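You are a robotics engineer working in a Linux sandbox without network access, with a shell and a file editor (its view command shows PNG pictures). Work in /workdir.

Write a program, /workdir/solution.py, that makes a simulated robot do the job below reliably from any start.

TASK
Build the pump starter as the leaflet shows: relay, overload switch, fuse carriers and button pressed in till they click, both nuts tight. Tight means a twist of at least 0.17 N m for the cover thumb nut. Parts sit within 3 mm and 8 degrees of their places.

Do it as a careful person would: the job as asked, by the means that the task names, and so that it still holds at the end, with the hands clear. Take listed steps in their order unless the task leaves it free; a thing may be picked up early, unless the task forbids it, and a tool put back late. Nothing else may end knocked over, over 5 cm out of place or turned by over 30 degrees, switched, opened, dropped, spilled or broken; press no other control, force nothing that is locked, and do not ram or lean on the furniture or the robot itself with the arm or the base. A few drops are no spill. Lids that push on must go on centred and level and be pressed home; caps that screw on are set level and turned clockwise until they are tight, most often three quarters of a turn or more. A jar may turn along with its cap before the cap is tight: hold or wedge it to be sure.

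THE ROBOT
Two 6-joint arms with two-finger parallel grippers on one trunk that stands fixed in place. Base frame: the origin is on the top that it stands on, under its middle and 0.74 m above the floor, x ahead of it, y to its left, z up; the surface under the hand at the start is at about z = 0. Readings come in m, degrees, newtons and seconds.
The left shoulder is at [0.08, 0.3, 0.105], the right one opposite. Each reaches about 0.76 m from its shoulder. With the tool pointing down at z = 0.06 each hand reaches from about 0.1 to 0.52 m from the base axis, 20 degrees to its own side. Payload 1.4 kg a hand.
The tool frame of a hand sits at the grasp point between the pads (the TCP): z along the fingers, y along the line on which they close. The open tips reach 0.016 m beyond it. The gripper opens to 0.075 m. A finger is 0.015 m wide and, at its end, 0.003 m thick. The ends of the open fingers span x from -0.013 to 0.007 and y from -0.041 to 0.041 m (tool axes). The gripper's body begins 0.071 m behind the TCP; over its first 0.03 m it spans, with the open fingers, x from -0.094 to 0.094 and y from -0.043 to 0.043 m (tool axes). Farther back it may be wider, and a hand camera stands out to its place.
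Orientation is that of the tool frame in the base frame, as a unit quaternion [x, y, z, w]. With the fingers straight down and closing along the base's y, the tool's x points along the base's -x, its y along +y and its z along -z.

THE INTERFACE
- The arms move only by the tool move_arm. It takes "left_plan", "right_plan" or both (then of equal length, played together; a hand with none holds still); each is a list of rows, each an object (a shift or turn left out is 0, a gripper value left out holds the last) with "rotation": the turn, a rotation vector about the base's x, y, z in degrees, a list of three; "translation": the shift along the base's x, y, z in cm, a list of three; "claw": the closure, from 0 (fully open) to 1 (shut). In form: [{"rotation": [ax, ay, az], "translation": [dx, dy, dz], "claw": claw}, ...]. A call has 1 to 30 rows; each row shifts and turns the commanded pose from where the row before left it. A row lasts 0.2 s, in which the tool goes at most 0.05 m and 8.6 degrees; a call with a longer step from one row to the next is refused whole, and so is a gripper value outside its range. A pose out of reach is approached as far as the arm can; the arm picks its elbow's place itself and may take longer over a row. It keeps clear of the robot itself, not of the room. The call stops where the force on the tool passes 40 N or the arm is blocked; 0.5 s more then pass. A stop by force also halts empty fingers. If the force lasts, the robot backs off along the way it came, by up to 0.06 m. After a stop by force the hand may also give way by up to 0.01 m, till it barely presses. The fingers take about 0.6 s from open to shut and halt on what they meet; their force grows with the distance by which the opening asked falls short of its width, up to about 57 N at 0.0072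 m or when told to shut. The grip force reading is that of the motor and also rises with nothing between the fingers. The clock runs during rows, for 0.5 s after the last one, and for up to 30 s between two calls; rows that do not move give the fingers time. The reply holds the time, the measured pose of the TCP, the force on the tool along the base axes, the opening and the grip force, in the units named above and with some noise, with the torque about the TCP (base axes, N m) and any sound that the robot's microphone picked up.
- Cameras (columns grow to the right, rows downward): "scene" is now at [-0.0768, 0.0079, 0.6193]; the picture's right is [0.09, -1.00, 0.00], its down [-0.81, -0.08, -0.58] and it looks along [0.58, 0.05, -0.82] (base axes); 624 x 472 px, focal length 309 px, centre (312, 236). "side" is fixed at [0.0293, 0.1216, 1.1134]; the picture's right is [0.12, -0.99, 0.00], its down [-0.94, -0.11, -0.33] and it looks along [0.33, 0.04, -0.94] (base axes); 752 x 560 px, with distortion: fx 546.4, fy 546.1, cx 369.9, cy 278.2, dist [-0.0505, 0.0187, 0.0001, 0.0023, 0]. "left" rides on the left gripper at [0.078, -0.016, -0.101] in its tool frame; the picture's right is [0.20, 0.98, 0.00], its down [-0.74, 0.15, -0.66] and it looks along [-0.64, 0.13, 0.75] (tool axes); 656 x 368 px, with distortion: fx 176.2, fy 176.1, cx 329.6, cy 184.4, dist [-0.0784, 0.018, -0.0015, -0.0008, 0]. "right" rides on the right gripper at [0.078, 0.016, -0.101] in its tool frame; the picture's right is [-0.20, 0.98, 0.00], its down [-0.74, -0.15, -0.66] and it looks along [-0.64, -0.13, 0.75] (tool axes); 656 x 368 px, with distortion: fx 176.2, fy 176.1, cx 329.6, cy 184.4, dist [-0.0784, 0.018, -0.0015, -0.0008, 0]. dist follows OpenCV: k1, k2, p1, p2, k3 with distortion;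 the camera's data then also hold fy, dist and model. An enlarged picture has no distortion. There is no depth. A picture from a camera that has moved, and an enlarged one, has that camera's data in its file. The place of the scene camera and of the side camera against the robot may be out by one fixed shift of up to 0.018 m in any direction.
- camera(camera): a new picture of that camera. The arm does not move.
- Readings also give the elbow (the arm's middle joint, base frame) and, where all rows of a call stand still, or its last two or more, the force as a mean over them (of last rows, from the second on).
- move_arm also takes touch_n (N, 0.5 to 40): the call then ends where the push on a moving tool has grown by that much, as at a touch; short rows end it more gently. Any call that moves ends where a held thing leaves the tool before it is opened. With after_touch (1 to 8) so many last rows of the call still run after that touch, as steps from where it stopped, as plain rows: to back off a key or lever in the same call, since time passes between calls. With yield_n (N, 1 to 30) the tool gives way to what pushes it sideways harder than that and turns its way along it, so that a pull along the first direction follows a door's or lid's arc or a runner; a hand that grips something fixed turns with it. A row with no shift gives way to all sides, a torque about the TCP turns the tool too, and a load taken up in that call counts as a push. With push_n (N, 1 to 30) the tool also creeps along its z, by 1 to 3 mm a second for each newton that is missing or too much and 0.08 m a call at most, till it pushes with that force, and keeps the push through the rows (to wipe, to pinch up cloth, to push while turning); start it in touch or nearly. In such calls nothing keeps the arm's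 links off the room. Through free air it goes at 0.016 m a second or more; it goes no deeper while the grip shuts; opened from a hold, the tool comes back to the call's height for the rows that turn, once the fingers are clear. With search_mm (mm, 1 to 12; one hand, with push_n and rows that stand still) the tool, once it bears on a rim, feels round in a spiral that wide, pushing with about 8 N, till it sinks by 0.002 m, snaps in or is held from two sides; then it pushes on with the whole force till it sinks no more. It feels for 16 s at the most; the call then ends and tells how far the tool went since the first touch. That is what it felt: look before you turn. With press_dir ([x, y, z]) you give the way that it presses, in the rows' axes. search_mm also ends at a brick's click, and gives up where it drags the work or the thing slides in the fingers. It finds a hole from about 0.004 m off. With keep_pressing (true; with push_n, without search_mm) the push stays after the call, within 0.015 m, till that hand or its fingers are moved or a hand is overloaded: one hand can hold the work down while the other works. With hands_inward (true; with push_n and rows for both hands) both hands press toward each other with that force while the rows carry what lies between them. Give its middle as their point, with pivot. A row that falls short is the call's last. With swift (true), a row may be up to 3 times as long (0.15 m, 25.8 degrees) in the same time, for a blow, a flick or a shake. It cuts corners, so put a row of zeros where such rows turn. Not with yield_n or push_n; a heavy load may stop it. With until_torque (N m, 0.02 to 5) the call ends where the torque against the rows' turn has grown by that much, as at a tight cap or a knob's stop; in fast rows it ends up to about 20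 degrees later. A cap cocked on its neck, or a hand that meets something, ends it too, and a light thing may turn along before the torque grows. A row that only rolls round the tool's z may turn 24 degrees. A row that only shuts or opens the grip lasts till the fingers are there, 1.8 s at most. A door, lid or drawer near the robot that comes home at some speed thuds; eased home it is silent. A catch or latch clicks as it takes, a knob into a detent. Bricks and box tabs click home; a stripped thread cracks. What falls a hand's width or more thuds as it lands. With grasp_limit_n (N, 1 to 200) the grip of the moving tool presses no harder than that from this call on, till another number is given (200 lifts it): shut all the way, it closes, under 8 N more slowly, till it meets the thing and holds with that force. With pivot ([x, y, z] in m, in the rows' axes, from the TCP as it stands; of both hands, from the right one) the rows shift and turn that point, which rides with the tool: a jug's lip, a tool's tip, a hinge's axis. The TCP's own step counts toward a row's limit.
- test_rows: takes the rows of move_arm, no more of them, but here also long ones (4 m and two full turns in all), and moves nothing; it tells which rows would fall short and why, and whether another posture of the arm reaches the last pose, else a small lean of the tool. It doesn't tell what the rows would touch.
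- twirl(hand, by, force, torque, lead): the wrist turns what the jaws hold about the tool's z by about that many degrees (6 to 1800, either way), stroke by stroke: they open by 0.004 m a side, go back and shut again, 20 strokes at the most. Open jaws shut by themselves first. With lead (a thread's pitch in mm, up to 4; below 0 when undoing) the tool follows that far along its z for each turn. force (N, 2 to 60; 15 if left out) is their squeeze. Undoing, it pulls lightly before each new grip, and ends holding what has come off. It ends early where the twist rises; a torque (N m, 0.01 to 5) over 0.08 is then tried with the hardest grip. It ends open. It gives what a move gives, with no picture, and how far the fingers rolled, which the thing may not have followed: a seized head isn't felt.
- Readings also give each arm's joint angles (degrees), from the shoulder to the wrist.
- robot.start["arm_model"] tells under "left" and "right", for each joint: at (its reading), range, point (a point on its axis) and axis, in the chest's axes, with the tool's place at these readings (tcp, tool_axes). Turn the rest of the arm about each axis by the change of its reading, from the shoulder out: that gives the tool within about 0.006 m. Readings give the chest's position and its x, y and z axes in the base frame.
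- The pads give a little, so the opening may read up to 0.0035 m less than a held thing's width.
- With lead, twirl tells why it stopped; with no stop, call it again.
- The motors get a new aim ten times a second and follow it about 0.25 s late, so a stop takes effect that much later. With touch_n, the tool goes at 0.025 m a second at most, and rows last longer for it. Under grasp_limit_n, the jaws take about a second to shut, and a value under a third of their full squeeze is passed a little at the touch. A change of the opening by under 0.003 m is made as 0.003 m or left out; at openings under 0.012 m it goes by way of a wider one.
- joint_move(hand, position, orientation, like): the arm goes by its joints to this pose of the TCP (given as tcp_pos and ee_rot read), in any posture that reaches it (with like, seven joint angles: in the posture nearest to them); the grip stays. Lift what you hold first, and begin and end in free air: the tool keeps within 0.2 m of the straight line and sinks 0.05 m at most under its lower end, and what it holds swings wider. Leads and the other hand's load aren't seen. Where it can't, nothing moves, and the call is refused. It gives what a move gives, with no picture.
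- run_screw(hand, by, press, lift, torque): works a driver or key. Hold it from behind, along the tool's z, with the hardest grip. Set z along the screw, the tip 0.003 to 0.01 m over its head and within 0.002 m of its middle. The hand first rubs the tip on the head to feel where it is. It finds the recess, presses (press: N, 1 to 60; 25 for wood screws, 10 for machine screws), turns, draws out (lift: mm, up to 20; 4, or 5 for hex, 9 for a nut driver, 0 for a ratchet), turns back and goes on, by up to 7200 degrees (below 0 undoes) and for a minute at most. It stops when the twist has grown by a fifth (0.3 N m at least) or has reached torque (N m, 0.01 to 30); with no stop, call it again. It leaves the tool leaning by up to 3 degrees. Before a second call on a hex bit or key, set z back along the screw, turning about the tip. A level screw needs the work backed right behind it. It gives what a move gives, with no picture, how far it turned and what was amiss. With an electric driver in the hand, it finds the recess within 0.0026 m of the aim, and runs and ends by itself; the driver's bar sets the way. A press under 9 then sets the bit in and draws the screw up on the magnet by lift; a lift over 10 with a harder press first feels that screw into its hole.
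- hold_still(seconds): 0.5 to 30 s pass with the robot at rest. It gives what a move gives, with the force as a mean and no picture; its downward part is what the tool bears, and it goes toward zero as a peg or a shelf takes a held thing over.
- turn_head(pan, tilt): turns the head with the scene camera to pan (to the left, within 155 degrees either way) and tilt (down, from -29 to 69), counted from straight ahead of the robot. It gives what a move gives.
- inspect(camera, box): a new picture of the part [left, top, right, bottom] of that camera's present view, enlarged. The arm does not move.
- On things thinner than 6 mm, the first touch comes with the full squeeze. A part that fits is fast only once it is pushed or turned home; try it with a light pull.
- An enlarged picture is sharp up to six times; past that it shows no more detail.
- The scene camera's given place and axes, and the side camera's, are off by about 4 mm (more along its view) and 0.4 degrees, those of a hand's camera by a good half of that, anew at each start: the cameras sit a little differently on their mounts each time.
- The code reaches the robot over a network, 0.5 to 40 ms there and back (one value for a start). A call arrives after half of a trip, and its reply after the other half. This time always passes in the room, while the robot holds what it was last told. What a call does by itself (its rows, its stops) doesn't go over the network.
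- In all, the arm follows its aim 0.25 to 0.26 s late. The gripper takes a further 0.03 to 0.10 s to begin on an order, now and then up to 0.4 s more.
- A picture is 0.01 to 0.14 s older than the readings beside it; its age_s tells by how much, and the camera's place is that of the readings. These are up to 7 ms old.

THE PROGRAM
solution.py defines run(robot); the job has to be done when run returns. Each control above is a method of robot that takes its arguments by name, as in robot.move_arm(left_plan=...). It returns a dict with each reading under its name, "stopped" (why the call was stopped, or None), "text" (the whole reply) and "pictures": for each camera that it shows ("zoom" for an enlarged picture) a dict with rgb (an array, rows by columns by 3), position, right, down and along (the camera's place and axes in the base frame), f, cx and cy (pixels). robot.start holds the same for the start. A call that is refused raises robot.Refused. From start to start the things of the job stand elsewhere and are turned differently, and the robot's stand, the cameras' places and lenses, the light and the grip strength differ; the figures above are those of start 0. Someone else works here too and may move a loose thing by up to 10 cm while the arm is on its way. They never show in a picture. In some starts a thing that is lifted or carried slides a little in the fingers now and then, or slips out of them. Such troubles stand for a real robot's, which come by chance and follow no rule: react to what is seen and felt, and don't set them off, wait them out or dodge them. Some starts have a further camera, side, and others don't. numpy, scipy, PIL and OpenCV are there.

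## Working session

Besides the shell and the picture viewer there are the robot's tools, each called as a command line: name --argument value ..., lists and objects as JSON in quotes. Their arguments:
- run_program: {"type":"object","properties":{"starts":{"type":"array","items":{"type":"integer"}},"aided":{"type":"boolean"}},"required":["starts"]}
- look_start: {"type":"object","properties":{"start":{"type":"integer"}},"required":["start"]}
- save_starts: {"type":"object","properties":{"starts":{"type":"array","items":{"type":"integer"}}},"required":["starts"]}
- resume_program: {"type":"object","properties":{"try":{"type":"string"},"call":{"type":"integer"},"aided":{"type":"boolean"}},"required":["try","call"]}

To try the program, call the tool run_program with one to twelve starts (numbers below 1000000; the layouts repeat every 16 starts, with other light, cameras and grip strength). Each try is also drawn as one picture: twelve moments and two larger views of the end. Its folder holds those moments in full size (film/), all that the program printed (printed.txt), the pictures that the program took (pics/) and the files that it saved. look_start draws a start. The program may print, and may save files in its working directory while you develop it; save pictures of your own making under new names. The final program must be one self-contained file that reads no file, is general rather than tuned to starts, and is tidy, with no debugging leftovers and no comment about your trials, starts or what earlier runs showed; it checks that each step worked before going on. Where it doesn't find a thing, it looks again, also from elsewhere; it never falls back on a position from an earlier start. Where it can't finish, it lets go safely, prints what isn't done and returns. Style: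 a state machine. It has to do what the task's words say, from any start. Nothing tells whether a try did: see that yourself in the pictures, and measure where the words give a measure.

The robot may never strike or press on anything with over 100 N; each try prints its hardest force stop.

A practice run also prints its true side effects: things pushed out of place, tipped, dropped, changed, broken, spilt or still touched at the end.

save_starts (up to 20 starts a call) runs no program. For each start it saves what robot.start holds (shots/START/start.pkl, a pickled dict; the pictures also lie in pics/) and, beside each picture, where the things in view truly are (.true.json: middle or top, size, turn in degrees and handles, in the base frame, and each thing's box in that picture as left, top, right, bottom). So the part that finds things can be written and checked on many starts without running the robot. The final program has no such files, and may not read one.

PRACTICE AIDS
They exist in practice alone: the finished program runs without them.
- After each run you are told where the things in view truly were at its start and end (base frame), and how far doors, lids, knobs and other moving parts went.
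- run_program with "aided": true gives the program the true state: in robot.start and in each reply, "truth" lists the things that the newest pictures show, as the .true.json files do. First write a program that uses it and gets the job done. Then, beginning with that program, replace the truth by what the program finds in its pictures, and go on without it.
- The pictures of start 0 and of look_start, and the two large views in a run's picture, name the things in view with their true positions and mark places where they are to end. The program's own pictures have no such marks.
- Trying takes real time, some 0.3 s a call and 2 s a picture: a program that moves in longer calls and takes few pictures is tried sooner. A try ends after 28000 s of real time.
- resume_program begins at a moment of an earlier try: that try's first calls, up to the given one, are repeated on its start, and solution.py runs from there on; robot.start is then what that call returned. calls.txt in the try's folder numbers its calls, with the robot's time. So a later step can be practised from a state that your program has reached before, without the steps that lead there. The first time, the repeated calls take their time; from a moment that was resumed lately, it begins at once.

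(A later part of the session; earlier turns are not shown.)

```bash
cd /workdir && cat src/h_bench.py src/i_plan.py
```

```text
# --------------------------------------------------------------------------------------------
# The bench: where everything is, and safe ways between
# --------------------------------------------------------------------------------------------

TUCKED = np.array([0.0, -10, 100, 86, 90, 0])
PARKED = np.array([-135.0, 10, 80, 86, 90, 0])
LEVERS = np.array([10, 10, 8, 5.5, 4, 2.5])  # mm that the hand may move for a degree of each joint
STAND_CLOUD = STAND.cloud(10)
LIMB_CLOUDS = {link: limb.cloud(25) for link, limb in LIMBS.items()}
BACK_WALL = np.array([(x, 200, z) for x in range(-900, 900, 40) for z in range(0, 500, 40)], float)
BACKDROP = Body([block((-900, 900), (-900, 900), (200, 210), (150, 150, 150))], 100, relief=0.0)
SURE, CLEAR = 0.55, 0.72
HOVER = (55, 45, 32)


def joint_room(joints):
    """How many degrees a posture is from the nearest limit or from a straight elbow."""
    room = np.minimum(joints - LOWEST, HIGHEST - joints).min(-1)
    return np.nan_to_num(np.minimum(room, (joints[..., 2] - 24) / 2), nan=-1.0)


def arm_room(hand, chain, cloud, enough):
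    """The room, up to enough, that a hand's pieces and the limbs have from a cloud and the upper arm."""
    enough = 2.5 * clearance(hand, apply(chain[1], LIMB_CLOUDS[1]), enough / 2.5)
    return clearance(hand + [(LIMBS[2], chain[2]), (LIMBS[3], chain[3])], cloud, enough)


def tucked(joints):
    return np.r_[joints[0], TUCKED[1:5], np.clip(joints[5], -60, 60)]


class Bench:
    """What is known of the things and the robot, and the means of finding out more."""

    def __init__(self, robot, kinds):
        self.head = Head(robot)
        self.arms = [Arm(robot, side) for side in SIGN]
        self.housing, self.leaflet = Thing(HOUSING), Thing(LEAFLET)
        self.parts = [Thing(kind) for kind in kinds]
        self.mat_outline = None
        self.random = np.random.default_rng(0)

    def standing(self, without=None):
        """The things whose places are known and which aren't in a hand."""
        carried = [arm.held for arm in self.arms]
        return [thing for thing in (self.housing, self.leaflet, *self.parts)
                if thing.pose is not None and thing is not without and thing not in carried]

    def loose(self):
        return [part for part in self.parts if not part.fitted and all(part is not arm.held for arm in self.arms)]

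    def robot_scene(self):
        return [(STAND, np.eye(4))] + [piece for arm in self.arms for piece in arm.scene()]

    def scene(self, without=None):
        """Everything that a picture may show, as (body, pose)."""
        carried = [(arm.held.kind.body, arm.tool @ arm.grip) for arm in self.arms if arm.held not in (None, without)]
        return self.robot_scene() + carried + [(thing.kind.body, thing.pose)
                                               for thing in self.standing(without) if thing.known]

    def obstacles(self, arm, without=None, alone=False):
        """Points on everything that this arm must not touch; alone leaves the other arm out."""
        clouds = [STAND_CLOUD] + [apply(thing.pose, thing.kind.cloud) for thing in self.standing(without)]
        if self.leaflet.known:
            clouds.append(apply(self.leaflet.pose, BACK_WALL))
        for other in self.arms:
            if other is not arm and not alone:
                chain = other.links(other.joints)
                clouds += [apply(chain[link], cloud) for link, cloud in LIMB_CLOUDS.items()]
                clouds += [apply(pose, body.points) for body, pose in other.hand(other.tool, other.gap)]
        return np.vstack(clouds)

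    # Moving

    def room(self, arm, joints, cloud):
        """How far the arm and its load are, in this posture, from the cloud and the mat."""
        chain = arm.links(joints)
        hand = arm.hand(chain[-1], arm.gap) + ([(arm.held.kind.body, chain[-1] @ arm.grip)] if arm.held else [])
        return arm_room(hand, chain, cloud, min(70.0, altitude(hand)))

    def waypoints(self, arm, end):
        """Postures that may lead away from this one: straight up, lifted back, drawn in, at random."""
        tool = arm.links(end)[-1]
        above = [end, *arm.joints_for(np.array([shift(z=rise) @ tool for rise in (25, 55, 90)]))]
        lifted = [posture - (0, back, 0, 0, 0, 0) for posture in above for back in (0, 12, 28)]
        near = end - (0, 12, 0, 0, 0, 0) + self.random.normal(size=(30, 6)) * (10, 10, 12, 16, 14, 20)
        return [*lifted[1:], tucked(end), tucked(end) - (0, 15, 15, 0, 0, 0), tucked(end) - (0, 20, 30, 20, 0, 0), *near]

    def way(self, arm, goal, berth, widening):
        """The shortest list of postures to the goal on which the room widens up to berth, or None."""
        cloud, nodes = self.obstacles(arm), [arm.joints, goal]
        ends = [(arm.links(end)[-1][:3, 3], self.room(arm, end, cloud)) for end in nodes]
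        nodes = np.array(nodes + [via for end in nodes for via in self.waypoints(arm, end) if joint_room(via) > 2])
        lengths = np.abs(nodes[:, None] - nodes) @ LEVERS + 150
        failures = np.zeros(len(nodes))

        @functools.cache
        def room_at(a, b, share):
            joints = nodes[a] + share * (nodes[b] - nodes[a])
            here = arm.links(joints)[-1][:3, 3]
            needed = min(berth, *(min(0.8 * room, room - 1.5) + widening * norm(here - end) for end, room in ends))
            return self.room(arm, joints, cloud), needed

        def clear(a, b):
            for node in (a, b):
                if np.less(*room_at(node, node, 0.0)):
                    lengths[node] = lengths[:, node] = np.inf
            share = 0.0
            while share < 1 and np.isfinite(lengths[a, b]):
                room, needed = room_at(a, b, share)
                if room < needed:
                    lengths[a, b] = lengths[b, a] = np.inf
                    failures[[a, b]] += 1
                share += max(room - needed / 2, 6) / (lengths[a, b] - 149)
            return np.isfinite(lengths[a, b])

        for _ in range(250):
            costs = lengths + 100 * failures * (np.arange(len(nodes)) > 1)
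            onward, path = dijkstra(costs, indices=1, return_predecessors=True)[1], [0]
            if onward[0] < 0:
                break
            while path[-1] != 1:
                path.append(onward[path[-1]])
            if all(clear(*sorted(pair)) for pair in zip(path, path[1:])):
                return nodes[path[1:]]
        return None

    def travel(self, arm, goal, berth=28.0):
        """Takes the arm to a posture by a way on which it touches nothing."""
        for other in self.arms:
            if other is not arm and goal is not PARKED:
                self.park(other)
        if self.room(arm, goal, self.obstacles(arm)) < 0:
            raise Setback(f"something is where the {arm.side} arm is to go")
        for share, widening in ((1.0, 0.15), (0.75, 0.08), (0.55, 0.04)):
            postures = self.way(arm, goal, berth * share, widening)
            if postures is not None:
                return arm.sweep(postures)
        raise Setback(f"there is no free way for the {arm.side} arm")

    def hover(self, arm, tool, heights):
        """Takes the tool over a pose, to the first of these heights that is well within reach and free."""
        postures, cloud = arm.joints_for(np.array([shift(z=height) @ tool for height in heights])), self.obstacles(arm, alone=True)
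        room = [min(joint_room(joints), 6, self.room(arm, joints, cloud) + 1) if joint_room(joints) > 0 else 0 for joints in postures]
        if max(room) < 1:
            raise Setback("a pose is out of reach")
        self.travel(arm, postures[np.argmax(room)])

    def rise(self, arm):
        """Lifts the hand straight up, as far as it can, if it is close to anything."""
        for height in HOVER if self.room(arm, arm.joints, self.obstacles(arm)) < 20 else ():
            if joint_room(arm.joints_for(shift(z=height) @ arm.tool)) > 1:
                return arm.move(shift(z=height) @ arm.tool, 10)

    def park(self, arm):
        if np.abs(arm.joints - PARKED).max() > 8:
            self.travel(arm, PARKED)

    def swing_back(self, arm):
        """Parks an arm before anything is known: it is drawn in first, and turns on the spot."""
        arm.sweep([tucked(arm.joints), tucked(PARKED), PARKED])

    # The housing, and the cameras' and arms' errors

    def find_housing(self):
        view, others = self.head.picture(), self.robot_scene()
        for spot in spots(view, hue_picture(view, others), HOUSING):
            zoom = self.head.close_up(spot, 150)
            pose = recognise(zoom, HOUSING, spot, zoom.among(others), HOUSING.rests)[1]
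            if pose is not None:
                found = fit([zoom], HOUSING.body, pose, freedoms(pose, (5, 5, 15), (1, 1, 2)), others, (8, 4, 3))
                if found.score > 0.6:
                    self.housing.place(shift(*found.pose[:2, 3]) @ rz(heading(found.pose[:3, 0])))
                    self.head.correct(found.pose, self.housing.pose)
                    return True
        return False

    def find_surroundings(self):
        """Finds the leaflet and how far the mat goes."""
        view, others = self.head.picture(), self.scene(self.leaflet)
        hue_of = hue_picture(view, others)
        score, pose = find_leaflet(view, hue_of, self.housing.pose)
        if score > 0.6:
            self.leaflet.place(fit([view], LEAFLET.body, pose, on_mat(pose, 10), others, (5, 3)).pose)
        mat, points = from_above(view, hue_of == MAT_HUE, 0.0, 0.0)
        self.mat_outline = ConvexHull(points[cv2.erode(mat, np.ones((7, 7))) > 0][:, :2]).equations

    @property
    def landmark(self):
        """The thing by which the hands find their places: the housing, or the cover that hides it."""
        return next((part for part in self.parts if part.kind is COVER and part.fitted), self.housing)

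    def landmark_in(self, view, wide=False):
        """Fits the landmark in a view; wide if the camera may be several degrees off."""
        landmark = self.landmark
        body = HOUSING.body if landmark is self.housing else COVER.outline
        pose, middle = landmark.pose, apply(landmark.pose, (0, 0, 20))
        built = [thing for thing in self.standing(landmark) if thing.fitted or thing is self.housing]
        attached = [(thing.kind.body, inv(pose) @ thing.pose) for thing in built]
        others = view.among([piece for piece in self.scene(landmark) if all(piece[1] is not thing.pose for thing in built)])
        scale = view.focal[0] / view.depth(middle)
        if wide:
            guesses = []
            for roll in range(-9, 10, 3):
                sight = middle - view.pose[:3, 3]
                rolled = shift(*middle) @ turn(sight / norm(sight) * roll) @ shift(*-middle) @ pose
                pixels, score = slide(view, body, rolled, int(view.focal[0] * 0.16), others)
                guesses.append((score, swing(view, middle, pixels) @ rolled))
            pose = max(guesses, key=lambda guess: guess[0])[1]
        doubt = 2.0 if wide else 0.35
        twists = freedoms(view.pose, turns=[doubt / 2] * 3) + freedoms(pose @ shift(z=20), [4 * doubt] * 3, [doubt] * 3)
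        reaches = [int(scale * size) + 3 for size in ((9, 5, 2, 0) if wide else (4, 1.5, 0))]
        return fit([view], body, pose, twists, others, reaches, attached)

    def sight_landmark(self, arm, wide=False, learn=False):
        """Corrects an arm's pose by a close-up of the landmark; gives the view, if it is there."""
        landmark = self.landmark
        bounds = ((-100, 100), (-66, 66), (0, 45)) if landmark is self.housing else zip(COVER.body.low, COVER.body.high)
        view = arm.close_up(apply(landmark.pose, list(itertools.product(*bounds))), 45 if wide else 5)
        found = self.landmark_in(view, wide)
        if found.score < 0.6 and not wide:
            wider = self.landmark_in(view, True)
            found = wider if wider.score > found.score + 0.08 and wider.count > 400 else found
        if found.score < 0.55 or found.count < 150:
            return None
        arm.correct(found.pose, landmark.pose, learn and found.count > 600 and landmark is self.housing)
        view.pose = arm.pose
        return view

    def find_mount(self, arm):
        """Measures where the hand's camera sits, from its picture of the fingers."""
        fingers = Body([Solid(apply(pose, solid.points), solid.colour)
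                        for body, pose in fingers_at(np.eye(4), arm.gap) for solid in body.solids])
        view = arm.close_up(apply(arm.tool, [(0, y, z) for y in (-45, 45) for z in (-25, TIP)]), 8)
        behind, scale = [(BACKDROP, arm.tool)], view.focal[0] / view.depth(arm.tool[:3, 3])
        start = shift(*view.pose[:3, :2] @ slide(view, fingers, arm.tool, int(10 * scale), behind)[0] / scale) @ arm.tool
        twists = freedoms(arm.pose, (3, 3, 3), (0.2, 0.2, 0.2))
        found = fit([view], fingers, start, twists, behind, (int(3 * scale), 8, 4, 3))
        if found.score > SURE:
            arm.mount = inv(found.pose) @ arm.pose
        return found.score > SURE

    def viewpoints(self, arm, count):
        """Postures, as unlike as can be, from which the hand's camera sees the housing."""
        middle = apply(self.housing.pose, (0, 0, 20))
        facing = -SIGN[arm.side] * heading(middle - shoulder(arm.side))
        joints = self.random.uniform((facing - 45, -30, 50, -50, 45, -100), (facing + 45, 55, 140, 45, 135, 100), (6000, 6))
        joints[:, 3] += 180 - joints[:, 1] - joints[:, 2]
        cameras = arm.links(joints)[-1] @ arm.mount
        x, y, depth = (inv(cameras) @ (*middle, 1)).T[:3]
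        good = ((joint_room(joints) > 10) & (np.abs(x) < 0.6 * depth) & (y > -0.5 * depth) & (y < -0.05 * depth)
                & (depth > 170) & (depth < 340) & (cameras[:, 2, 3] > 0.65 * norm([x, y, depth], axis=0)))
        cloud = self.obstacles(arm, alone=True)
        joints = np.array([q for q in joints[good][:150] if self.room(arm, q, cloud) > 50]).reshape(-1, 6)
        scaled = joints * (2, 2, 1.5, 1, 1.3, 0.6)
        apart = 1 / (1 + norm(joints[:, 3:] - (70, 90, 0), axis=1))
        for k in range(min(count, len(joints))):
            chosen = apart.argmax()
            yield joints[chosen]
            apart = np.minimum(apart if k else np.inf, norm(scaled - scaled[chosen], axis=1))

    def calibrate(self, arm):
        """Learns the arm's errors by looking at the housing from several postures."""
        mounted = self.find_mount(arm)
        for joints in self.viewpoints(arm, 12):
            self.travel(arm, joints, berth=45)
            mounted = mounted or self.find_mount(arm)
            if mounted:
                self.sight_landmark(arm, wide=True, learn=True)
                arm.forget_local()
            if len(arm.model.sightings) >= 6:
                break
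        return arm.model.ready

    # The loose parts

    def identify(self, part, view, spot, rests):
        others = view.among(self.scene(part))
< truncated lines 279-300 >
...key] = camera.close_up(spot, 1.3 * kind.radius + 20)
                    if self.identify(part, zooms[key], spot, rests):
                        break

    def is_on_mat(self, point, margin=-25.0):
        return (self.mat_outline @ (*point[:2], 1)).max() < -margin

    def is_taken(self, pose, part):
        """Whether another thing stands where this part would in this pose."""
        clouds = [apply(thing.pose, thing.kind.cloud) for thing in self.standing(part)]
        return clearance([(part.kind.body, pose)], np.vstack(clouds)) < 8

    def sight_part(self, arm, part):
        """Measures a loose part and its neighbours from close by, and the hand's height by it."""
        kind, pose = part.kind, part.pose
        view = arm.close_up(pose[:3, 3], kind.radius + 30)
        others = view.among(self.scene(part))
        scale = view.focal[0] / view.depth(pose[:3, 3])
        pose = swing(view, pose[:3, 3], slide(view, kind.body, pose, int(9 * scale), others)[0]) @ pose
        pose = shift(*pose[:3, 3]) @ shift(*-part.pose[:3, 3]) @ part.pose
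        merit, pose = refit(view, part, pose, freedoms(shift(*pose[:3, 3]), (4, 4, 1.5), (0.4, 0.4, 6)), others)
        if merit < SURE:
            return False
        resting = settled(kind, pose)
        arm.set_local(shift(z=resting[2, 3] - pose[2, 3]) @ arm.local)
        part.place(resting)
        view.pose = arm.pose
        for other in self.loose():
            if other is not part and other.known and norm(other.pose[:2, 3] - resting[:2, 3]) < other.kind.radius + 70:
                merit, pose = refit(view, other, other.pose, on_mat(other.pose, 4), view.among(self.scene(other)))
                if merit > SURE:
                    other.place(settled(other.kind, pose))
        return True

    def load_in(self, view, arm, grip, doubt, pivot):
        """The merit and the grip of the held part in a view; it may have slid by doubt and turned by pivot."""
        kind = arm.held.kind
        pose = arm.tool @ squared(kind, grip)
        pads = frame(*arm.tool[:3, :3].T, apply(pose, Z * kind.handle[1]))
        twists = freedoms(pads, (doubt, 0.4, doubt), (0.4, pivot, 0.4))
        twists += freedoms(pose, turns=(0, 0, doubt)) if kind is COVER else []
        merit, pose = refit(view, arm.held, pose, twists, view.among(self.scene(arm.held)), doubt)
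        return merit, inv(arm.tool) @ pose

    def sight_load(self, arm):
        """Measures how the part sits in the fingers; tells whether it can be made out there.

        A fit that has it turned must be clearly the better one. Where it hasn't moved in the
        picture, the clearest measurement so far stays.
        """
        kind = arm.held.kind
        view = arm.close_up(apply(arm.tool @ arm.grip, kind.body.points), 9)
        merit, grip = self.load_in(view, arm, arm.grip, 3, 1.0 if kind.round else 4.0)
        bar = merit + 0.03
        for pitch in (0, 10, -10, 22, -22):
            if merit < CLEAR or pitch == 0 and kind.round:
                pose = arm.tool @ ry(pitch) @ arm.grip
                reach = int(12 * view.focal[0] / view.depth(pose[:3, 3]))
                pixels = slide(view, kind.outline, pose, reach, view.among(self.scene(arm.held)))[0]
                other = self.load_in(view, arm, inv(arm.tool) @ swing(view, pose[:3, 3], pixels) @ pose, 4, 8)
                if other[0] > max(bar + abs(pitch) / 500, merit):
                    merit, grip = other
        before, after = (view.project(apply(arm.tool @ pose, kind.body.points)) for pose in (arm.grip, grip))
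        moved = norm(after - before, axis=1).max() * view.depth(arm.tool[:3, 3]) / view.focal[0]
        if merit > SURE and (moved > 0.6 or merit > arm.grip_merit):
            arm.grip, arm.grip_merit = grip, merit
        return merit > SURE

    def sight_fitted(self, camera, part, doubt):
        """The merit and the pose of a part that is meant to be upright where it was left."""
        view = camera.close_up(apply(part.pose, part.kind.body.points), 12)
        twists = freedoms(part.pose, doubt, (0.3, 0.3, 0) if part.kind is NUT else (1.5, 1.5, 1))
        return refit(view, part, part.pose, twists, view.among(self.scene(part)))
# --------------------------------------------------------------------------------------------
# Planning: which hand takes a part how, and where it is set down on the way
# --------------------------------------------------------------------------------------------

PICK_SPREAD, SEAT_SPREAD, STROKE_SPREAD = 16.0, 5.0, 10.0
PICK_LIFT, TRANSFER_COST, SLANTED = 32.0, 8.0, 4.0


@functools.cache
def grasps(kind):
    """The tool's poses in a part's frame, the widths that they grip, and how poor each is.

    Slanted ones, across a corner, serve to tip a part from one side onto the next.
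    """
    (half, height), found = kind.handle, []
    tumbles = len(kind.rests) > 1
    sides = [(rz(azimuth), azimuth % 180 == 0) for azimuth in range(0, 360, 15 if half[0] == half[1] else 90)]
    if kind in (RELAY, FUSE):
        sides += [(rx(90), True), (rx(-90), True)]
    for side, square in sides:
        depth, width, top = half if half[0] == half[1] else np.abs(side[:3, :3].T) @ half
        wobble = 0.8 * side[0, 0] ** 2 if kind is COVER else max(0, width - depth) / 10
        for base in (0, 90, 180, 270) if tumbles and (square or not kind.round) else (0,):
            start = shift(z=height) @ side @ ry(base)
            extent = depth if base % 180 else top
            bite = min(kind.bite if width < 17 or kind is not FUSE else 10.5, 2 * extent - 3.5) / 2
            for tilt in (0, -12, 12, -24, 24, -32):
                hand = ry(tilt) @ DOWN @ shift(2, 0, bite - TIP)
                lowest = apply(hand, [(-5.8, 0, TIP), (5.7, 0, TIP)])[:, 2].min()
                found.append((start @ shift(z=extent - 2 * bite - lowest) @ hand, 2 * width, (tilt / 22) ** 2 + wobble))
            short = 0.8 * max(0, 10.5 - min(depth, top))
            for tilt in (37, 42, 46) if tumbles and (square or not kind.round) else ():
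                found.append((start @ ry(tilt) @ shift(z=short) @ DOWN @ shift(z=-TIP), 2 * width, SLANTED))
    return tuple(map(np.array, zip(*found)))


def leaning(tools, places):
    """The turns by which parts are left leaning when set down, to keep a slanted hand off the mat."""
    slant = np.degrees(np.arcsin(tools[..., 2, 0]))
    angles = np.clip(slant - 38, 0, 8) + np.clip(slant + 47, -8, 0)
    axes = tools[..., :3, 1] * np.radians(angles)[..., None]
    turns = np.tile(np.eye(4), (*angles.shape, 1, 1))
    turns[..., :3, :3] = Rotation.from_rotvec(-axes.reshape(-1, 3)).as_matrix().reshape(*angles.shape, 3, 3)
    turns[..., :3, 3] = places[..., :3, 3] - (turns[..., :3, :3] @ places[..., :3, 3:])[..., 0]
    turns[..., 2, 3] += np.abs(angles) * 0.13
    return turns


def shortfall(room, least, ample):
    """A cost that is nothing with ample room, grows as it gets less, and is endless below least."""
    return np.where(room >= least, 6 * (np.maximum(ample - room, 0) / (ample - least)) ** 2, np.inf)


def seat_poses(bench, step):
    """The poses in which a step's part may sit."""
    return np.array([bench.housing.pose @ step.seat @ rz(yaw) for yaw in range(0, 360, 15 if step.kind.round else 180)])


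def stopovers(bench, part, pose):
    """Poses on free mat for a part that now rests as in this pose, and how cramped each is."""
    kind = part.kind
    cloud = np.vstack([STAND_CLOUD[STAND_CLOUD[:, 2] < 200]]
                      + [apply(thing.pose, thing.kind.cloud) for thing in bench.standing(part)])
    points = pixel_grid((90, -600), (540, 600), 10).reshape(-1, 2)
    free = cKDTree(cloud[:, :2]).query(points)[0] - norm(kind.half[:2])
    reach = np.min([norm(points - shoulder(side)[:2], axis=1) for side in SIGN], 0)
    best = {}
    for point, room, radius in sorted(zip(points, free, reach), key=lambda row: row[1]):
        if room > 14 and 190 < radius < 440 and bench.is_on_mat(point, kind.radius + 35):
            best[tuple(point // 90)] = point, room
    rests = [kind.rests[0]]
    if pose[2, 2] < 0.7:
        up = np.round(pose[2, :3] / np.abs(pose[2, :3]).max() * 0.501)
        ups = [up] if abs(up[2]) < 0.5 else [X, -X] if kind.round else [X, -X, Y, -Y]
        rests += [shift(z=kind.half @ np.abs(up)) @ turn(np.cross(up, Z) * 90) for up in ups]
    places = [(shift(*point) @ rz(yaw) @ rest, shortfall(room, 0, 70) / 3 + norm(point - pose[:2, 3]) / 300)
              for point, room in best.values() for yaw in range(0, 360, 20) for rest in rests]
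    return np.array([place for place, _ in places]).reshape(-1, 4, 4), np.array([cost for _, cost in places])


class Transfer:
    """One carry: the arm, the tool's pose in the part's frame, the width gripped, and where to."""

    def __init__(self, arm, grasp, width, target, final, cost):
        self.arm, self.grasp, self.width = arm, grasp, width
        self.target, self.final, self.cost = target, final, cost


class Route:
    """The search for the cheapest chain of carries that brings a part to its seat.

    Places are the part's poses: where it is, its seats, and stopovers on the mat. A hold is an
    arm with a grasp. Reach is worked out for all pairs at once, room only for those that are used.
    """

    def __init__(self, bench, step, part, carrier=None, shunned=()):
        self.bench, self.step, self.part, self.carrier = bench, step, part, carrier
        poses, widths, costs = grasps(step.kind)
        self.holds = [(arm, *grasp) for arm in bench.arms for grasp in zip(poses, widths, costs)]
        if carrier:
            self.holds.append((carrier, inv(carrier.grip), carrier.gap, 0.0))
        self.shunned = shunned
        self.clouds = {arm: bench.obstacles(arm, part, alone=True) for arm in bench.arms}
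        self.seats = len(seat_poses(bench, step))
        self.places = np.zeros((0, 4, 4))
        self.pick, self.put = np.zeros((2, 0, len(self.holds)))
        self.checked = set()

    def add(self, places, extra, lift):
        """Adds places, with the cost of taking the part up and of leaving it there by each hold."""
        pick, put = np.full((2, len(places), len(self.holds)), np.inf)
        grips, poor = (np.array([hold[i] for hold in self.holds]) for i in (1, 3))
        for arm in self.bench.arms:
            mine = np.array([hold[0] is arm for hold in self.holds])
            rows, columns = np.nonzero(mine & (places[:, 2, :3] @ grips[:, :3, 2].T < -0.55))
            tools = places[rows] @ grips[columns]
            room = np.minimum(joint_room(arm.joints_for(tools)), joint_room(arm.joints_for(shift(z=lift) @ tools)) + 1)
            cost = shortfall(room, 4, 16) + poor[columns] / 2
            pick[rows, columns] = cost + shortfall(altitude(arm.hand(tools, 0)), 2.5, 6) / 2
            leant = leaning(tools, places[rows]) @ tools
            put[rows, columns] = cost + shortfall(altitude(arm.hand(leant, 0)), 2.5, 10) + extra[rows]
        self.places = np.concatenate([self.places, places])
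        self.pick, self.put = np.vstack([self.pick, pick]), np.vstack([self.put, put])

    def check(self, place, hold):
        """Adds the cost of being cramped to a pair."""
        arm, grasp, width, poor = self.holds[hold]
        seated = 0 < place <= self.seats
        tool = self.places[place] @ grasp
        gap, room = width + (SEAT_SPREAD if seated else PICK_SPREAD), 10.0
        for pose in (tool, shift(z=self.step.lift if seated else PICK_LIFT) @ tool):
            if room > 0:
                room = min(room, arm_room(arm.hand(pose, gap), arm.links(arm.joints_for(pose)), self.clouds[arm], room))
        cost = shortfall(room, 0.5, 4) + 2 * poor if seated else shortfall(room, 1.5, 10)
        if seated and angle_between(grasp[:3, 2], -Z) > 35:
            cost = np.inf
        if seated and self.step.kind is NUT:
            cost += stroke_cost(self.bench, arm, tool, self.places[place], width, self.clouds[arm])
        cost += 6 * sum(other is arm and norm(pose - tool) < 4 and norm(turn_between(pose, tool)) < 20
                        for other, pose in self.shunned)
        self.pick[place, hold] += cost
        self.put[place, hold] += cost
        self.checked.add((place, hold))

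    def cheapest(self):
        """The best chain as far as is known: its cost and a list of (from, hold, to)."""
        left = np.full(len(self.places), np.inf)
        left[1:1 + self.seats] = 0
        for _ in range(4):
            onward = (self.put + left[:, None])[1:]
            totals = self.pick + onward.min(0) + TRANSFER_COST
            left = totals.min(1)
            left[1:1 + self.seats] = 0
        chain, place = [], 0
        while np.isfinite(left[0]) and not 0 < place <= self.seats:
            hold = totals[place].argmin()
            chain.append((place, hold, onward[:, hold].argmin() + 1))
            place = chain[-1][2]
        return left[0], chain

    def settle(self):
        for _ in range(600):
            cost, chain = self.cheapest()
            fresh = {(place, hold) for start, hold, end in chain for place in (start, end)} - self.checked
            if not fresh:
                return cost, chain
            for pair in fresh:
                self.check(*pair)
        return np.inf, []

    def first_transfer(self):
        """The first carry of the best chain, or None if there is no chain."""
        pose = self.carrier.tool @ self.carrier.grip if self.carrier else self.part.pose
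        self.add(pose[None], np.zeros(1), PICK_LIFT)
        if self.carrier:
            self.pick[0] = np.r_[np.full(len(self.holds) - 1, np.inf), 0]
            self.checked.add((0, len(self.holds) - 1))
        self.add(seat_poses(self.bench, self.step), np.zeros(self.seats), self.step.lift)
        cost, chain = self.settle()
        if cost > (3.5 if self.carrier else 2.5) * TRANSFER_COST:
            self.add(*stopovers(self.bench, self.part, self.part.pose), PICK_LIFT)
            if self.carrier:
                self.pick[1:, -1] = np.inf
            cost, chain = self.settle()
        if not chain:
            return None
        _, hold, end = chain[0]
        return Transfer(*self.holds[hold][:3], self.places[end], end <= self.seats, cost)


def stroke_range(bench, arm, tool, axis, gap, cloud):
    """How far the tool can turn about an upright axis each way: anticlockwise, clockwise."""
    about, limits = shift(*axis[:3, 3]), []
    for sign in (1, -1):
        limit = 0
        for angle in range(10, 91, 10):
            turned = about @ rz(sign * angle) @ inv(about) @ tool
            joints = arm.joints_for(turned)
            if joint_room(joints) < 5 or arm_room(arm.hand(turned, gap), arm.links(joints), cloud, 3.0) < 2:
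                break
            limit = angle
        limits.append(limit)
    return limits


def stroke_cost(bench, arm, tool, axis, width, cloud):
    return shortfall(sum(stroke_range(bench, arm, tool, axis, width + STROKE_SPREAD, cloud)), 40, 140) * 2
```

```bash
cd /workdir && cat src/j_job.py
```

```text
# --------------------------------------------------------------------------------------------
# The job
# --------------------------------------------------------------------------------------------

ASIDE = ((0, 0), (0, 0), (1.5, 0), (-1.5, 0), (0, 1.4), (0, -1.4), (0, 0), (2.7, 0), (-2.7, 0), (0, 2.5), (0, -2.5))
HEAD_AIMS = ((0, 0), (35, 0), (-35, 0), (0, -18), (0, 12))
MOST_STATES, MOST_SETBACKS, MOST_STROKES = 150, 10, 70
NUT_PITCH, NUT_START, NUT_TORQUE = 1.0, 6.0, 0.3


class Job:
    """The state machine. Each state is a method that gives the next state, or None at the end."""

    def __init__(self, robot):
        self.robot = robot
        self.bench = Bench(robot, [step.kind for step in STEPS])
        self.todo = list(STEPS)
        self.part = self.transfer = self.arm = None
        self.begin_step()

    def begin_step(self):
        self.shunned, self.strokes = [], None
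        self.states = self.setbacks = self.tries = 0

    @property
    def step(self):
        return self.todo[0]

    def run(self, state):
        while state:
            self.states += 1
            if self.todo and (self.states > MOST_STATES or self.setbacks > MOST_SETBACKS):
                state = self.give_up
            try:
                state = state()
            except (Setback, self.robot.Refused, ValueError) as trouble:
                print(f"Setback: {trouble}")
                self.setbacks += 1
                state = self.recover if self.todo else self.finish if self.setbacks < 3 else None

    # Getting ready

    def survey(self):
        """Gets the arms out of the way and finds the housing and the parts."""
        bench = self.bench
        for arm in bench.arms:
            bench.swing_back(arm)
        for aim in HEAD_AIMS:
            bench.head.face(*aim)
            if bench.find_housing():
                bench.find_surroundings()
                bench.search(bench.head)
                return self.calibrate
        raise Setback("the housing is not in sight")

    def calibrate(self):
        for arm in self.bench.arms:
            if not arm.model.ready and not self.bench.calibrate(arm):
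                raise Setback(f"the {arm.side} hand's camera doesn't find the housing")
        return self.choose

    # Fetching a part

    def candidates(self):
        return [part for part in self.bench.loose() if part.kind is self.step.kind and part.known]

    def choose(self):
        """Decides on the next carry."""
        if not self.todo:
            return self.finish
        bench, step = self.bench, self.step
        carrier = next((arm for arm in bench.arms if arm.held), None)
        parts = [carrier.held] if carrier else self.candidates()
        if not parts:
            return self.look_round
        for arm in bench.arms:
            if arm is not carrier:
                arm.forget_local()
        options = [(Route(bench, step, part, carrier, self.shunned).first_transfer(), part) for part in parts]
        options = [option for option in options if option[0]]
        if not options:
            for part in parts:
                part.known = carrier is not None
            raise Setback(f"there is no way to bring the {step.kind.name} to its place")
        self.transfer, self.part = min(options, key=lambda option: option[0].cost)
        self.arm = self.transfer.arm
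        if not carrier:
            return self.approach
        return self.present if self.transfer.final else self.set_down

    def look_round(self):
        """Looks for a missing part with the head, and then with the hands' cameras."""
        bench = self.bench
        for arm in bench.arms:
            bench.park(arm)
        for aim in HEAD_AIMS:
            bench.head.face(*aim)
            bench.search(bench.head)
            if self.candidates():
                return self.choose
        for arm in bench.arms:
            for joints in bench.viewpoints(arm, 5):
                bench.travel(arm, joints, berth=45)
                bench.search(arm)
                if self.candidates():
                    return self.choose
        raise Setback(f"no {self.step.kind.name} is in sight")

    def approach(self):
        """Goes over the part and measures it from there."""
        bench, arm, part, transfer = self.bench, self.arm, self.part, self.transfer
        arm.open(transfer.width + PICK_SPREAD)
        expected = part.pose
        bench.hover(arm, expected @ transfer.grasp, HOVER)
        bench.search(arm)
        if part.known and not bench.sight_part(arm, part):
            self.shun(part.pose)
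            part.known = False
            bench.search(arm)
            return self.choose
        tool = part.pose @ transfer.grasp
        joints = arm.joints_for(tool)
        if (not part.known or norm(part.pose[:3, 3] - expected[:3, 3]) > 15 or joint_room(joints) < 2
                or norm(turn_between(expected, part.pose)) > 25
                or arm_room(arm.hand(tool, arm.gap), arm.links(joints), bench.obstacles(arm, part), 2.0) < 1):
            return self.choose
        return self.grip

    def shun(self, pose):
        """Makes the present hold at this pose of the part less welcome from now on."""
        self.shunned.append((self.arm, pose @ self.transfer.grasp))

    def take_hold(self):
        """Shuts the fingers on the part and makes sure by their gap that they have it."""
        arm, part = self.arm, self.part
        arm.squeeze(part.kind.squeeze)
        if not -5 < arm.gap - self.transfer.width < 2:
            raise Setback(f"the fingers missed the {part.kind.name}")
        arm.held, arm.grip, arm.grip_merit = part, squared(part.kind, inv(arm.tool) @ part.pose), 0.0

    def grip(self):
        """Takes the part up and measures how it sits in the fingers."""
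        bench, arm, part = self.bench, self.arm, self.part
        tool = part.pose @ self.transfer.grasp
        arm.move(shift(z=PICK_LIFT - 8) @ tool)
        arm.move(tool, 10, within=1.5)
        self.take_hold()
        arm.move(shift(z=PICK_LIFT) @ arm.tool, 10)
        if bench.sight_load(arm):
            return self.choose
        print(f"The {part.kind.name} can't be made out in the fingers, and is put back.")
        self.shun(part.pose)
        return self.leave(tool)

    def set_down(self):
        """Leaves the part on the mat, to take it up again another way."""
        bench, arm, target = self.bench, self.arm, self.transfer.target
        arm.forget_local()
        bench.hover(arm, leaning(target @ inv(arm.grip), target) @ target @ inv(arm.grip), HOVER)
        bench.search(arm)
        if self.has_shifted() or bench.is_taken(target, self.part):
            return self.choose
        return self.leave(leaning(target @ inv(arm.grip), target) @ target @ inv(arm.grip))

    def leave(self, tool):
        """Lowers the tool to a pose in which its load stands on the mat, and lets go of that."""
        bench, arm, part = self.bench, self.arm, self.part
        arm.move(shift(z=4) @ tool, 15)
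        arm.settle()
        arm.open(arm.gap + PICK_SPREAD)
        arm.held = None
        part.place(settled(part.kind, arm.tool @ arm.grip))
        arm.move(shift(z=PICK_LIFT) @ arm.tool, 15)
        if not bench.sight_part(arm, part):
            part.known = False
            bench.search(arm)
        return self.choose

    def has_shifted(self):
        """Measures the load anew; tells whether it sits otherwise than this carry was planned for."""
        self.bench.sight_load(self.arm)
        change = self.transfer.grasp @ self.arm.grip
        return norm(change[:3, 3]) > 3 or norm(turn_between(np.eye(4), change)) > 6

    # Putting a part in

    def tool_for(self, pose, height=0.0):
        """The tool's pose that has the held part so high above a pose."""
        return shift(z=height) @ pose @ inv(self.arm.grip)

    def height(self):
        """How far the held part is above its seat."""
        return (self.arm.tool @ self.arm.grip)[2, 3] - self.transfer.target[2, 3]

    def present(self):
        """Brings the part to just above its seat."""
        bench, arm, step, target = self.bench, self.arm, self.step, self.transfer.target
        arm.forget_local()
        bench.hover(arm, self.tool_for(target), (step.lift + 25, step.lift + 12, step.lift))
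        bench.sight_landmark(arm, learn=True)
        if self.has_shifted():
            return self.choose
        arm.move(self.tool_for(target, step.lift), within=1.5)
        arm.move(self.tool_for(target, step.entry + (9 if step.kind is GROMMET else 5)), 8)
        return self.aim

    def aim(self):
        """Measures the seat and the load from close by. Each new try aims a little to another side."""
        arm = self.arm
        self.bench.sight_landmark(arm)
        if self.has_shifted():
            return self.withdraw
        along, across = ASIDE[self.tries % len(ASIDE)]
        closing = arm.tool[:3, 1] * (1, 1, 0)
        self.goal = shift(*(along * np.cross(closing, Z) + across * closing)) @ self.transfer.target
        self.tries += 1
        arm.clicked = False
        return self.hook if self.step.kind is GROMMET else self.insert

    def line_up(self, pose):
        """Brings the held part to a pose in free air, until its foot is closely over the spot."""
        arm, (x, _, z) = self.arm, self.step.kind.half
        foot = [(0, 0, -z)] if self.step.kind.round else [(-x, 0, -z), (x, 0, -z)]
        for count in range(7):
            miss = apply(arm.tool @ arm.grip, foot) - apply(pose, foot)
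            if norm(miss[:, :2], axis=1).max() < 0.5 + 0.08 * count and np.abs(miss[:, 2]).max() < 1.6:
                break
            arm.move(blend(arm.tool, self.tool_for(pose), 0.85), 1.5)

    def insert(self):
        """Lowers the part gently, and tells by its height whether it has gone in."""
        entry, springy = self.step.entry, self.step.finish == "click"
        self.line_up(shift(z=entry + 2.5) @ self.goal)
        self.arm.move(self.tool_for(self.goal, entry - 7.5), 1.2)
        if entry - 4 < self.height() < entry + (0.3 if springy else -1.2):
            self.arm.sink(9)
        if self.height() > entry - (1.5 if springy else 4):
            return self.retry
        return getattr(self, self.step.finish)

    def hook(self):
        """Starts a grommet by one corner, which slides to the notch's side before it is set upright."""
        arm, entry, side = self.arm, self.step.entry, (-1) ** self.tries
        corner = shift(*CORE * (side, 1, 1))

        def leaning_by(angle, onward, depth):
            return self.goal @ shift(side * onward, 0, entry - depth) @ corner @ ry(side * angle) @ inv(corner)

        self.line_up(leaning_by(14, -2.8, -6.5))
        arm.move(self.tool_for(leaning_by(14, -2.8, 2.8)), 1.2)
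        if (arm.tool - arm.aimed)[2, 3] > 2.5:
            return self.retry
        way = (14, 4.5, 2.8), (7, 4.5, 3.5), (0, 4, 6), (0, 0, 11)
        arm.follow(arm.line(*(self.tool_for(leaning_by(*place)) for place in way)), 1.2)
        return self.seat if self.height() < entry - 5 else self.retry

    def retry(self):
        """Lifts the part off its seat for another try."""
        step = self.step
        self.arm.ease_off(step.entry + (9 if step.kind is GROMMET else 5) - self.height())
        if self.tries % len(ASIDE) == 0:
            raise Setback(f"the {step.kind.name} doesn't go into its seat")
        return self.aim

    def withdraw(self):
        self.arm.move(shift(z=self.step.lift - self.height()) @ self.arm.tool, 8)
        return self.choose

    def seat(self):
        """Bears down on a part that has only to stand in its seat, a little harder each time."""
        for below in (5, 16, 28):
            self.arm.sink(max((self.arm.aimed @ self.arm.grip - self.transfer.target)[2, 3] + below, 1))
            if self.height() < 2.5:
                return self.release
        return self.retry

    def click(self):
        """Pushes the part home, harder each time. If no click is heard, a light pull tells whether it is fast."""
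        arm = self.arm
        for force in (16, 24, 30):
            if not arm.clicked:
                arm.press(force)
        if not arm.clicked and self.height() < 2:
            before = self.height()
            arm.move(shift(z=10) @ arm.tool, 2)
            arm.clicked = self.height() < before + 2
        return self.release if arm.clicked else self.retry

    def release(self):
        arm, part = self.arm, self.part
        if norm((arm.tool - arm.aimed)[:3, 3]) > 2.5:
            arm.ease_off(-1)
        arm.open(self.transfer.width + SEAT_SPREAD)
        arm.held, part.fitted = None, True
        part.place(self.transfer.target)
        return self.check

    def check(self):
        """Lifts the hand and looks whether the part sits; if it stands high, it is taken again."""
        bench, arm, part = self.bench, self.arm, self.part
        arm.move(shift(z=24) @ arm.tool, 10)
        part.fitted = part.kind is not COVER
        bench.sight_landmark(arm)
        part.fitted = True
        merit, pose = bench.sight_fitted(arm, part, (0.6, 0.6, 3))
        if merit > SURE and (pose[2, 3] - part.pose[2, 3] > 2.5 or angle_between(pose[:3, 2], Z) > 6):
            print(f"The {part.kind.name} isn't down in its seat, and is taken again.")
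            part.place(pose)
            arm.move(pose @ self.transfer.grasp, 6, within=1.5)
            part.fitted = False
            self.take_hold()
            arm.clicked = False
            return getattr(self, self.step.finish)
        print(f"The {part.kind.name} is in place.")
        self.todo.pop(0)
        self.begin_step()
        return self.choose

    # Screwing a nut down

    def thread(self):
        """Lets the nut drop level onto the start of the thread."""
        arm, part = self.arm, self.part
        arm.move(shift(z=NUT_START - self.height()) @ arm.tool, 2)
        self.upright = aligned(arm.tool @ arm.grip, (arm.tool @ arm.grip)[:3, 2], Z)
        self.upright[2, 3] = self.transfer.target[2, 3] + NUT_START
        arm.open(self.transfer.width + STROKE_SPREAD)
        arm.held, part.fitted = None, True
        part.place(self.upright)
        self.strokes = self.stops = 0
        return self.tighten

    def arc(self, end, sink=0.0):
        """Joint readings that turn the hand about the nut to this angle from where it set it on."""
        arm, grasp = self.arm, self.transfer.grasp
        start = turn_between(self.part.pose @ grasp, arm.tool)[2]
        angles = np.linspace(start, end, int(abs(end - start) / 7.5) + 2)[1:]
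        return arm.line(*(self.part.pose @ shift(z=-sink) @ rz(angle) @ grasp for angle in angles))

    def tighten(self):
        """One stroke. The nut is tight when the torque has ended two running and it is down on the cover."""
        bench, arm, part, transfer = self.bench, self.arm, self.part, self.transfer
        back, onward = stroke_range(bench, arm, part.pose @ transfer.grasp, part.pose, arm.gap, bench.obstacles(arm, part))
        arm.follow(self.arc(back))
        if self.strokes % 3 == 0 or self.stops:
            bench.sight_landmark(arm)
            merit, pose = bench.sight_fitted(arm, part, (2, 2, 2))
            if merit > SURE:
                part.place(shift(*(pose - part.pose)[:3, 3]) @ part.pose)
        height = part.pose[2, 3] - transfer.target[2, 3]
        if self.stops >= 2 and height < 2.5:
            return self.check
        if self.strokes >= MOST_STROKES or self.stops > 5:
            return self.give_up
        arm.move(part.pose @ rz(back) @ transfer.grasp, within=1.5)
        arm.squeeze(part.kind.squeeze)
        rows = arm.rows(self.arc(-onward, 4.0 if self.strokes < 2 or height > NUT_START - 0.5 else 0.0), 20, 4.1 if height < 1 or self.stops else 8.3)
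        stopped = arm.send(rows, until_torque=NUT_TORQUE)["stopped"]
        turned = back - turn_between(part.pose @ transfer.grasp, arm.tool)[2]
        part.place(shift(z=-NUT_PITCH * turned / 360) @ part.pose)
        self.strokes, self.stops = self.strokes + 1, self.stops + 1 if stopped else 0
        self.states -= 1
        arm.open(transfer.width + STROKE_SPREAD)
        return self.tighten

    # Setbacks, and the end

    def recover(self):
        """Takes stock after a setback: lifts the hand clear and checks what it holds."""
        bench, arm = self.bench, self.arm
        if not bench.housing.known:
            return self.survey
        if arm is None:
            return self.calibrate
        if arm.held and arm.gap < self.transfer.width - 6:
            print(f"The {arm.held.kind.name} has slipped out of the fingers.")
            arm.held.known, arm.held = False, None
        self.shun(self.transfer.target if arm.held else self.part.pose)
        if not arm.held:
            arm.open(max(arm.gap, self.transfer.width + SEAT_SPREAD))
        if self.strokes is not None:
            return self.tighten
        bench.rise(arm)
        bench.search(arm)
        return self.choose

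    def give_up(self):
        """Says what is left undone, and puts a held part back where it was taken up."""
        print("Not done: " + ", ".join(step.kind.name for step in self.todo) + ".")
        arm, self.todo, self.setbacks = self.arm, [], 0
        if arm and arm.held:
            self.bench.rise(arm)
            tool = self.part.pose @ inv(arm.grip)
            self.bench.hover(arm, tool, HOVER)
            self.leave(tool)
        return self.finish

    def finish(self):
        for arm in self.bench.arms:
            self.bench.rise(arm)
            self.bench.park(arm)


def run(robot):
    job = Job(robot)
    job.run(job.survey)
```

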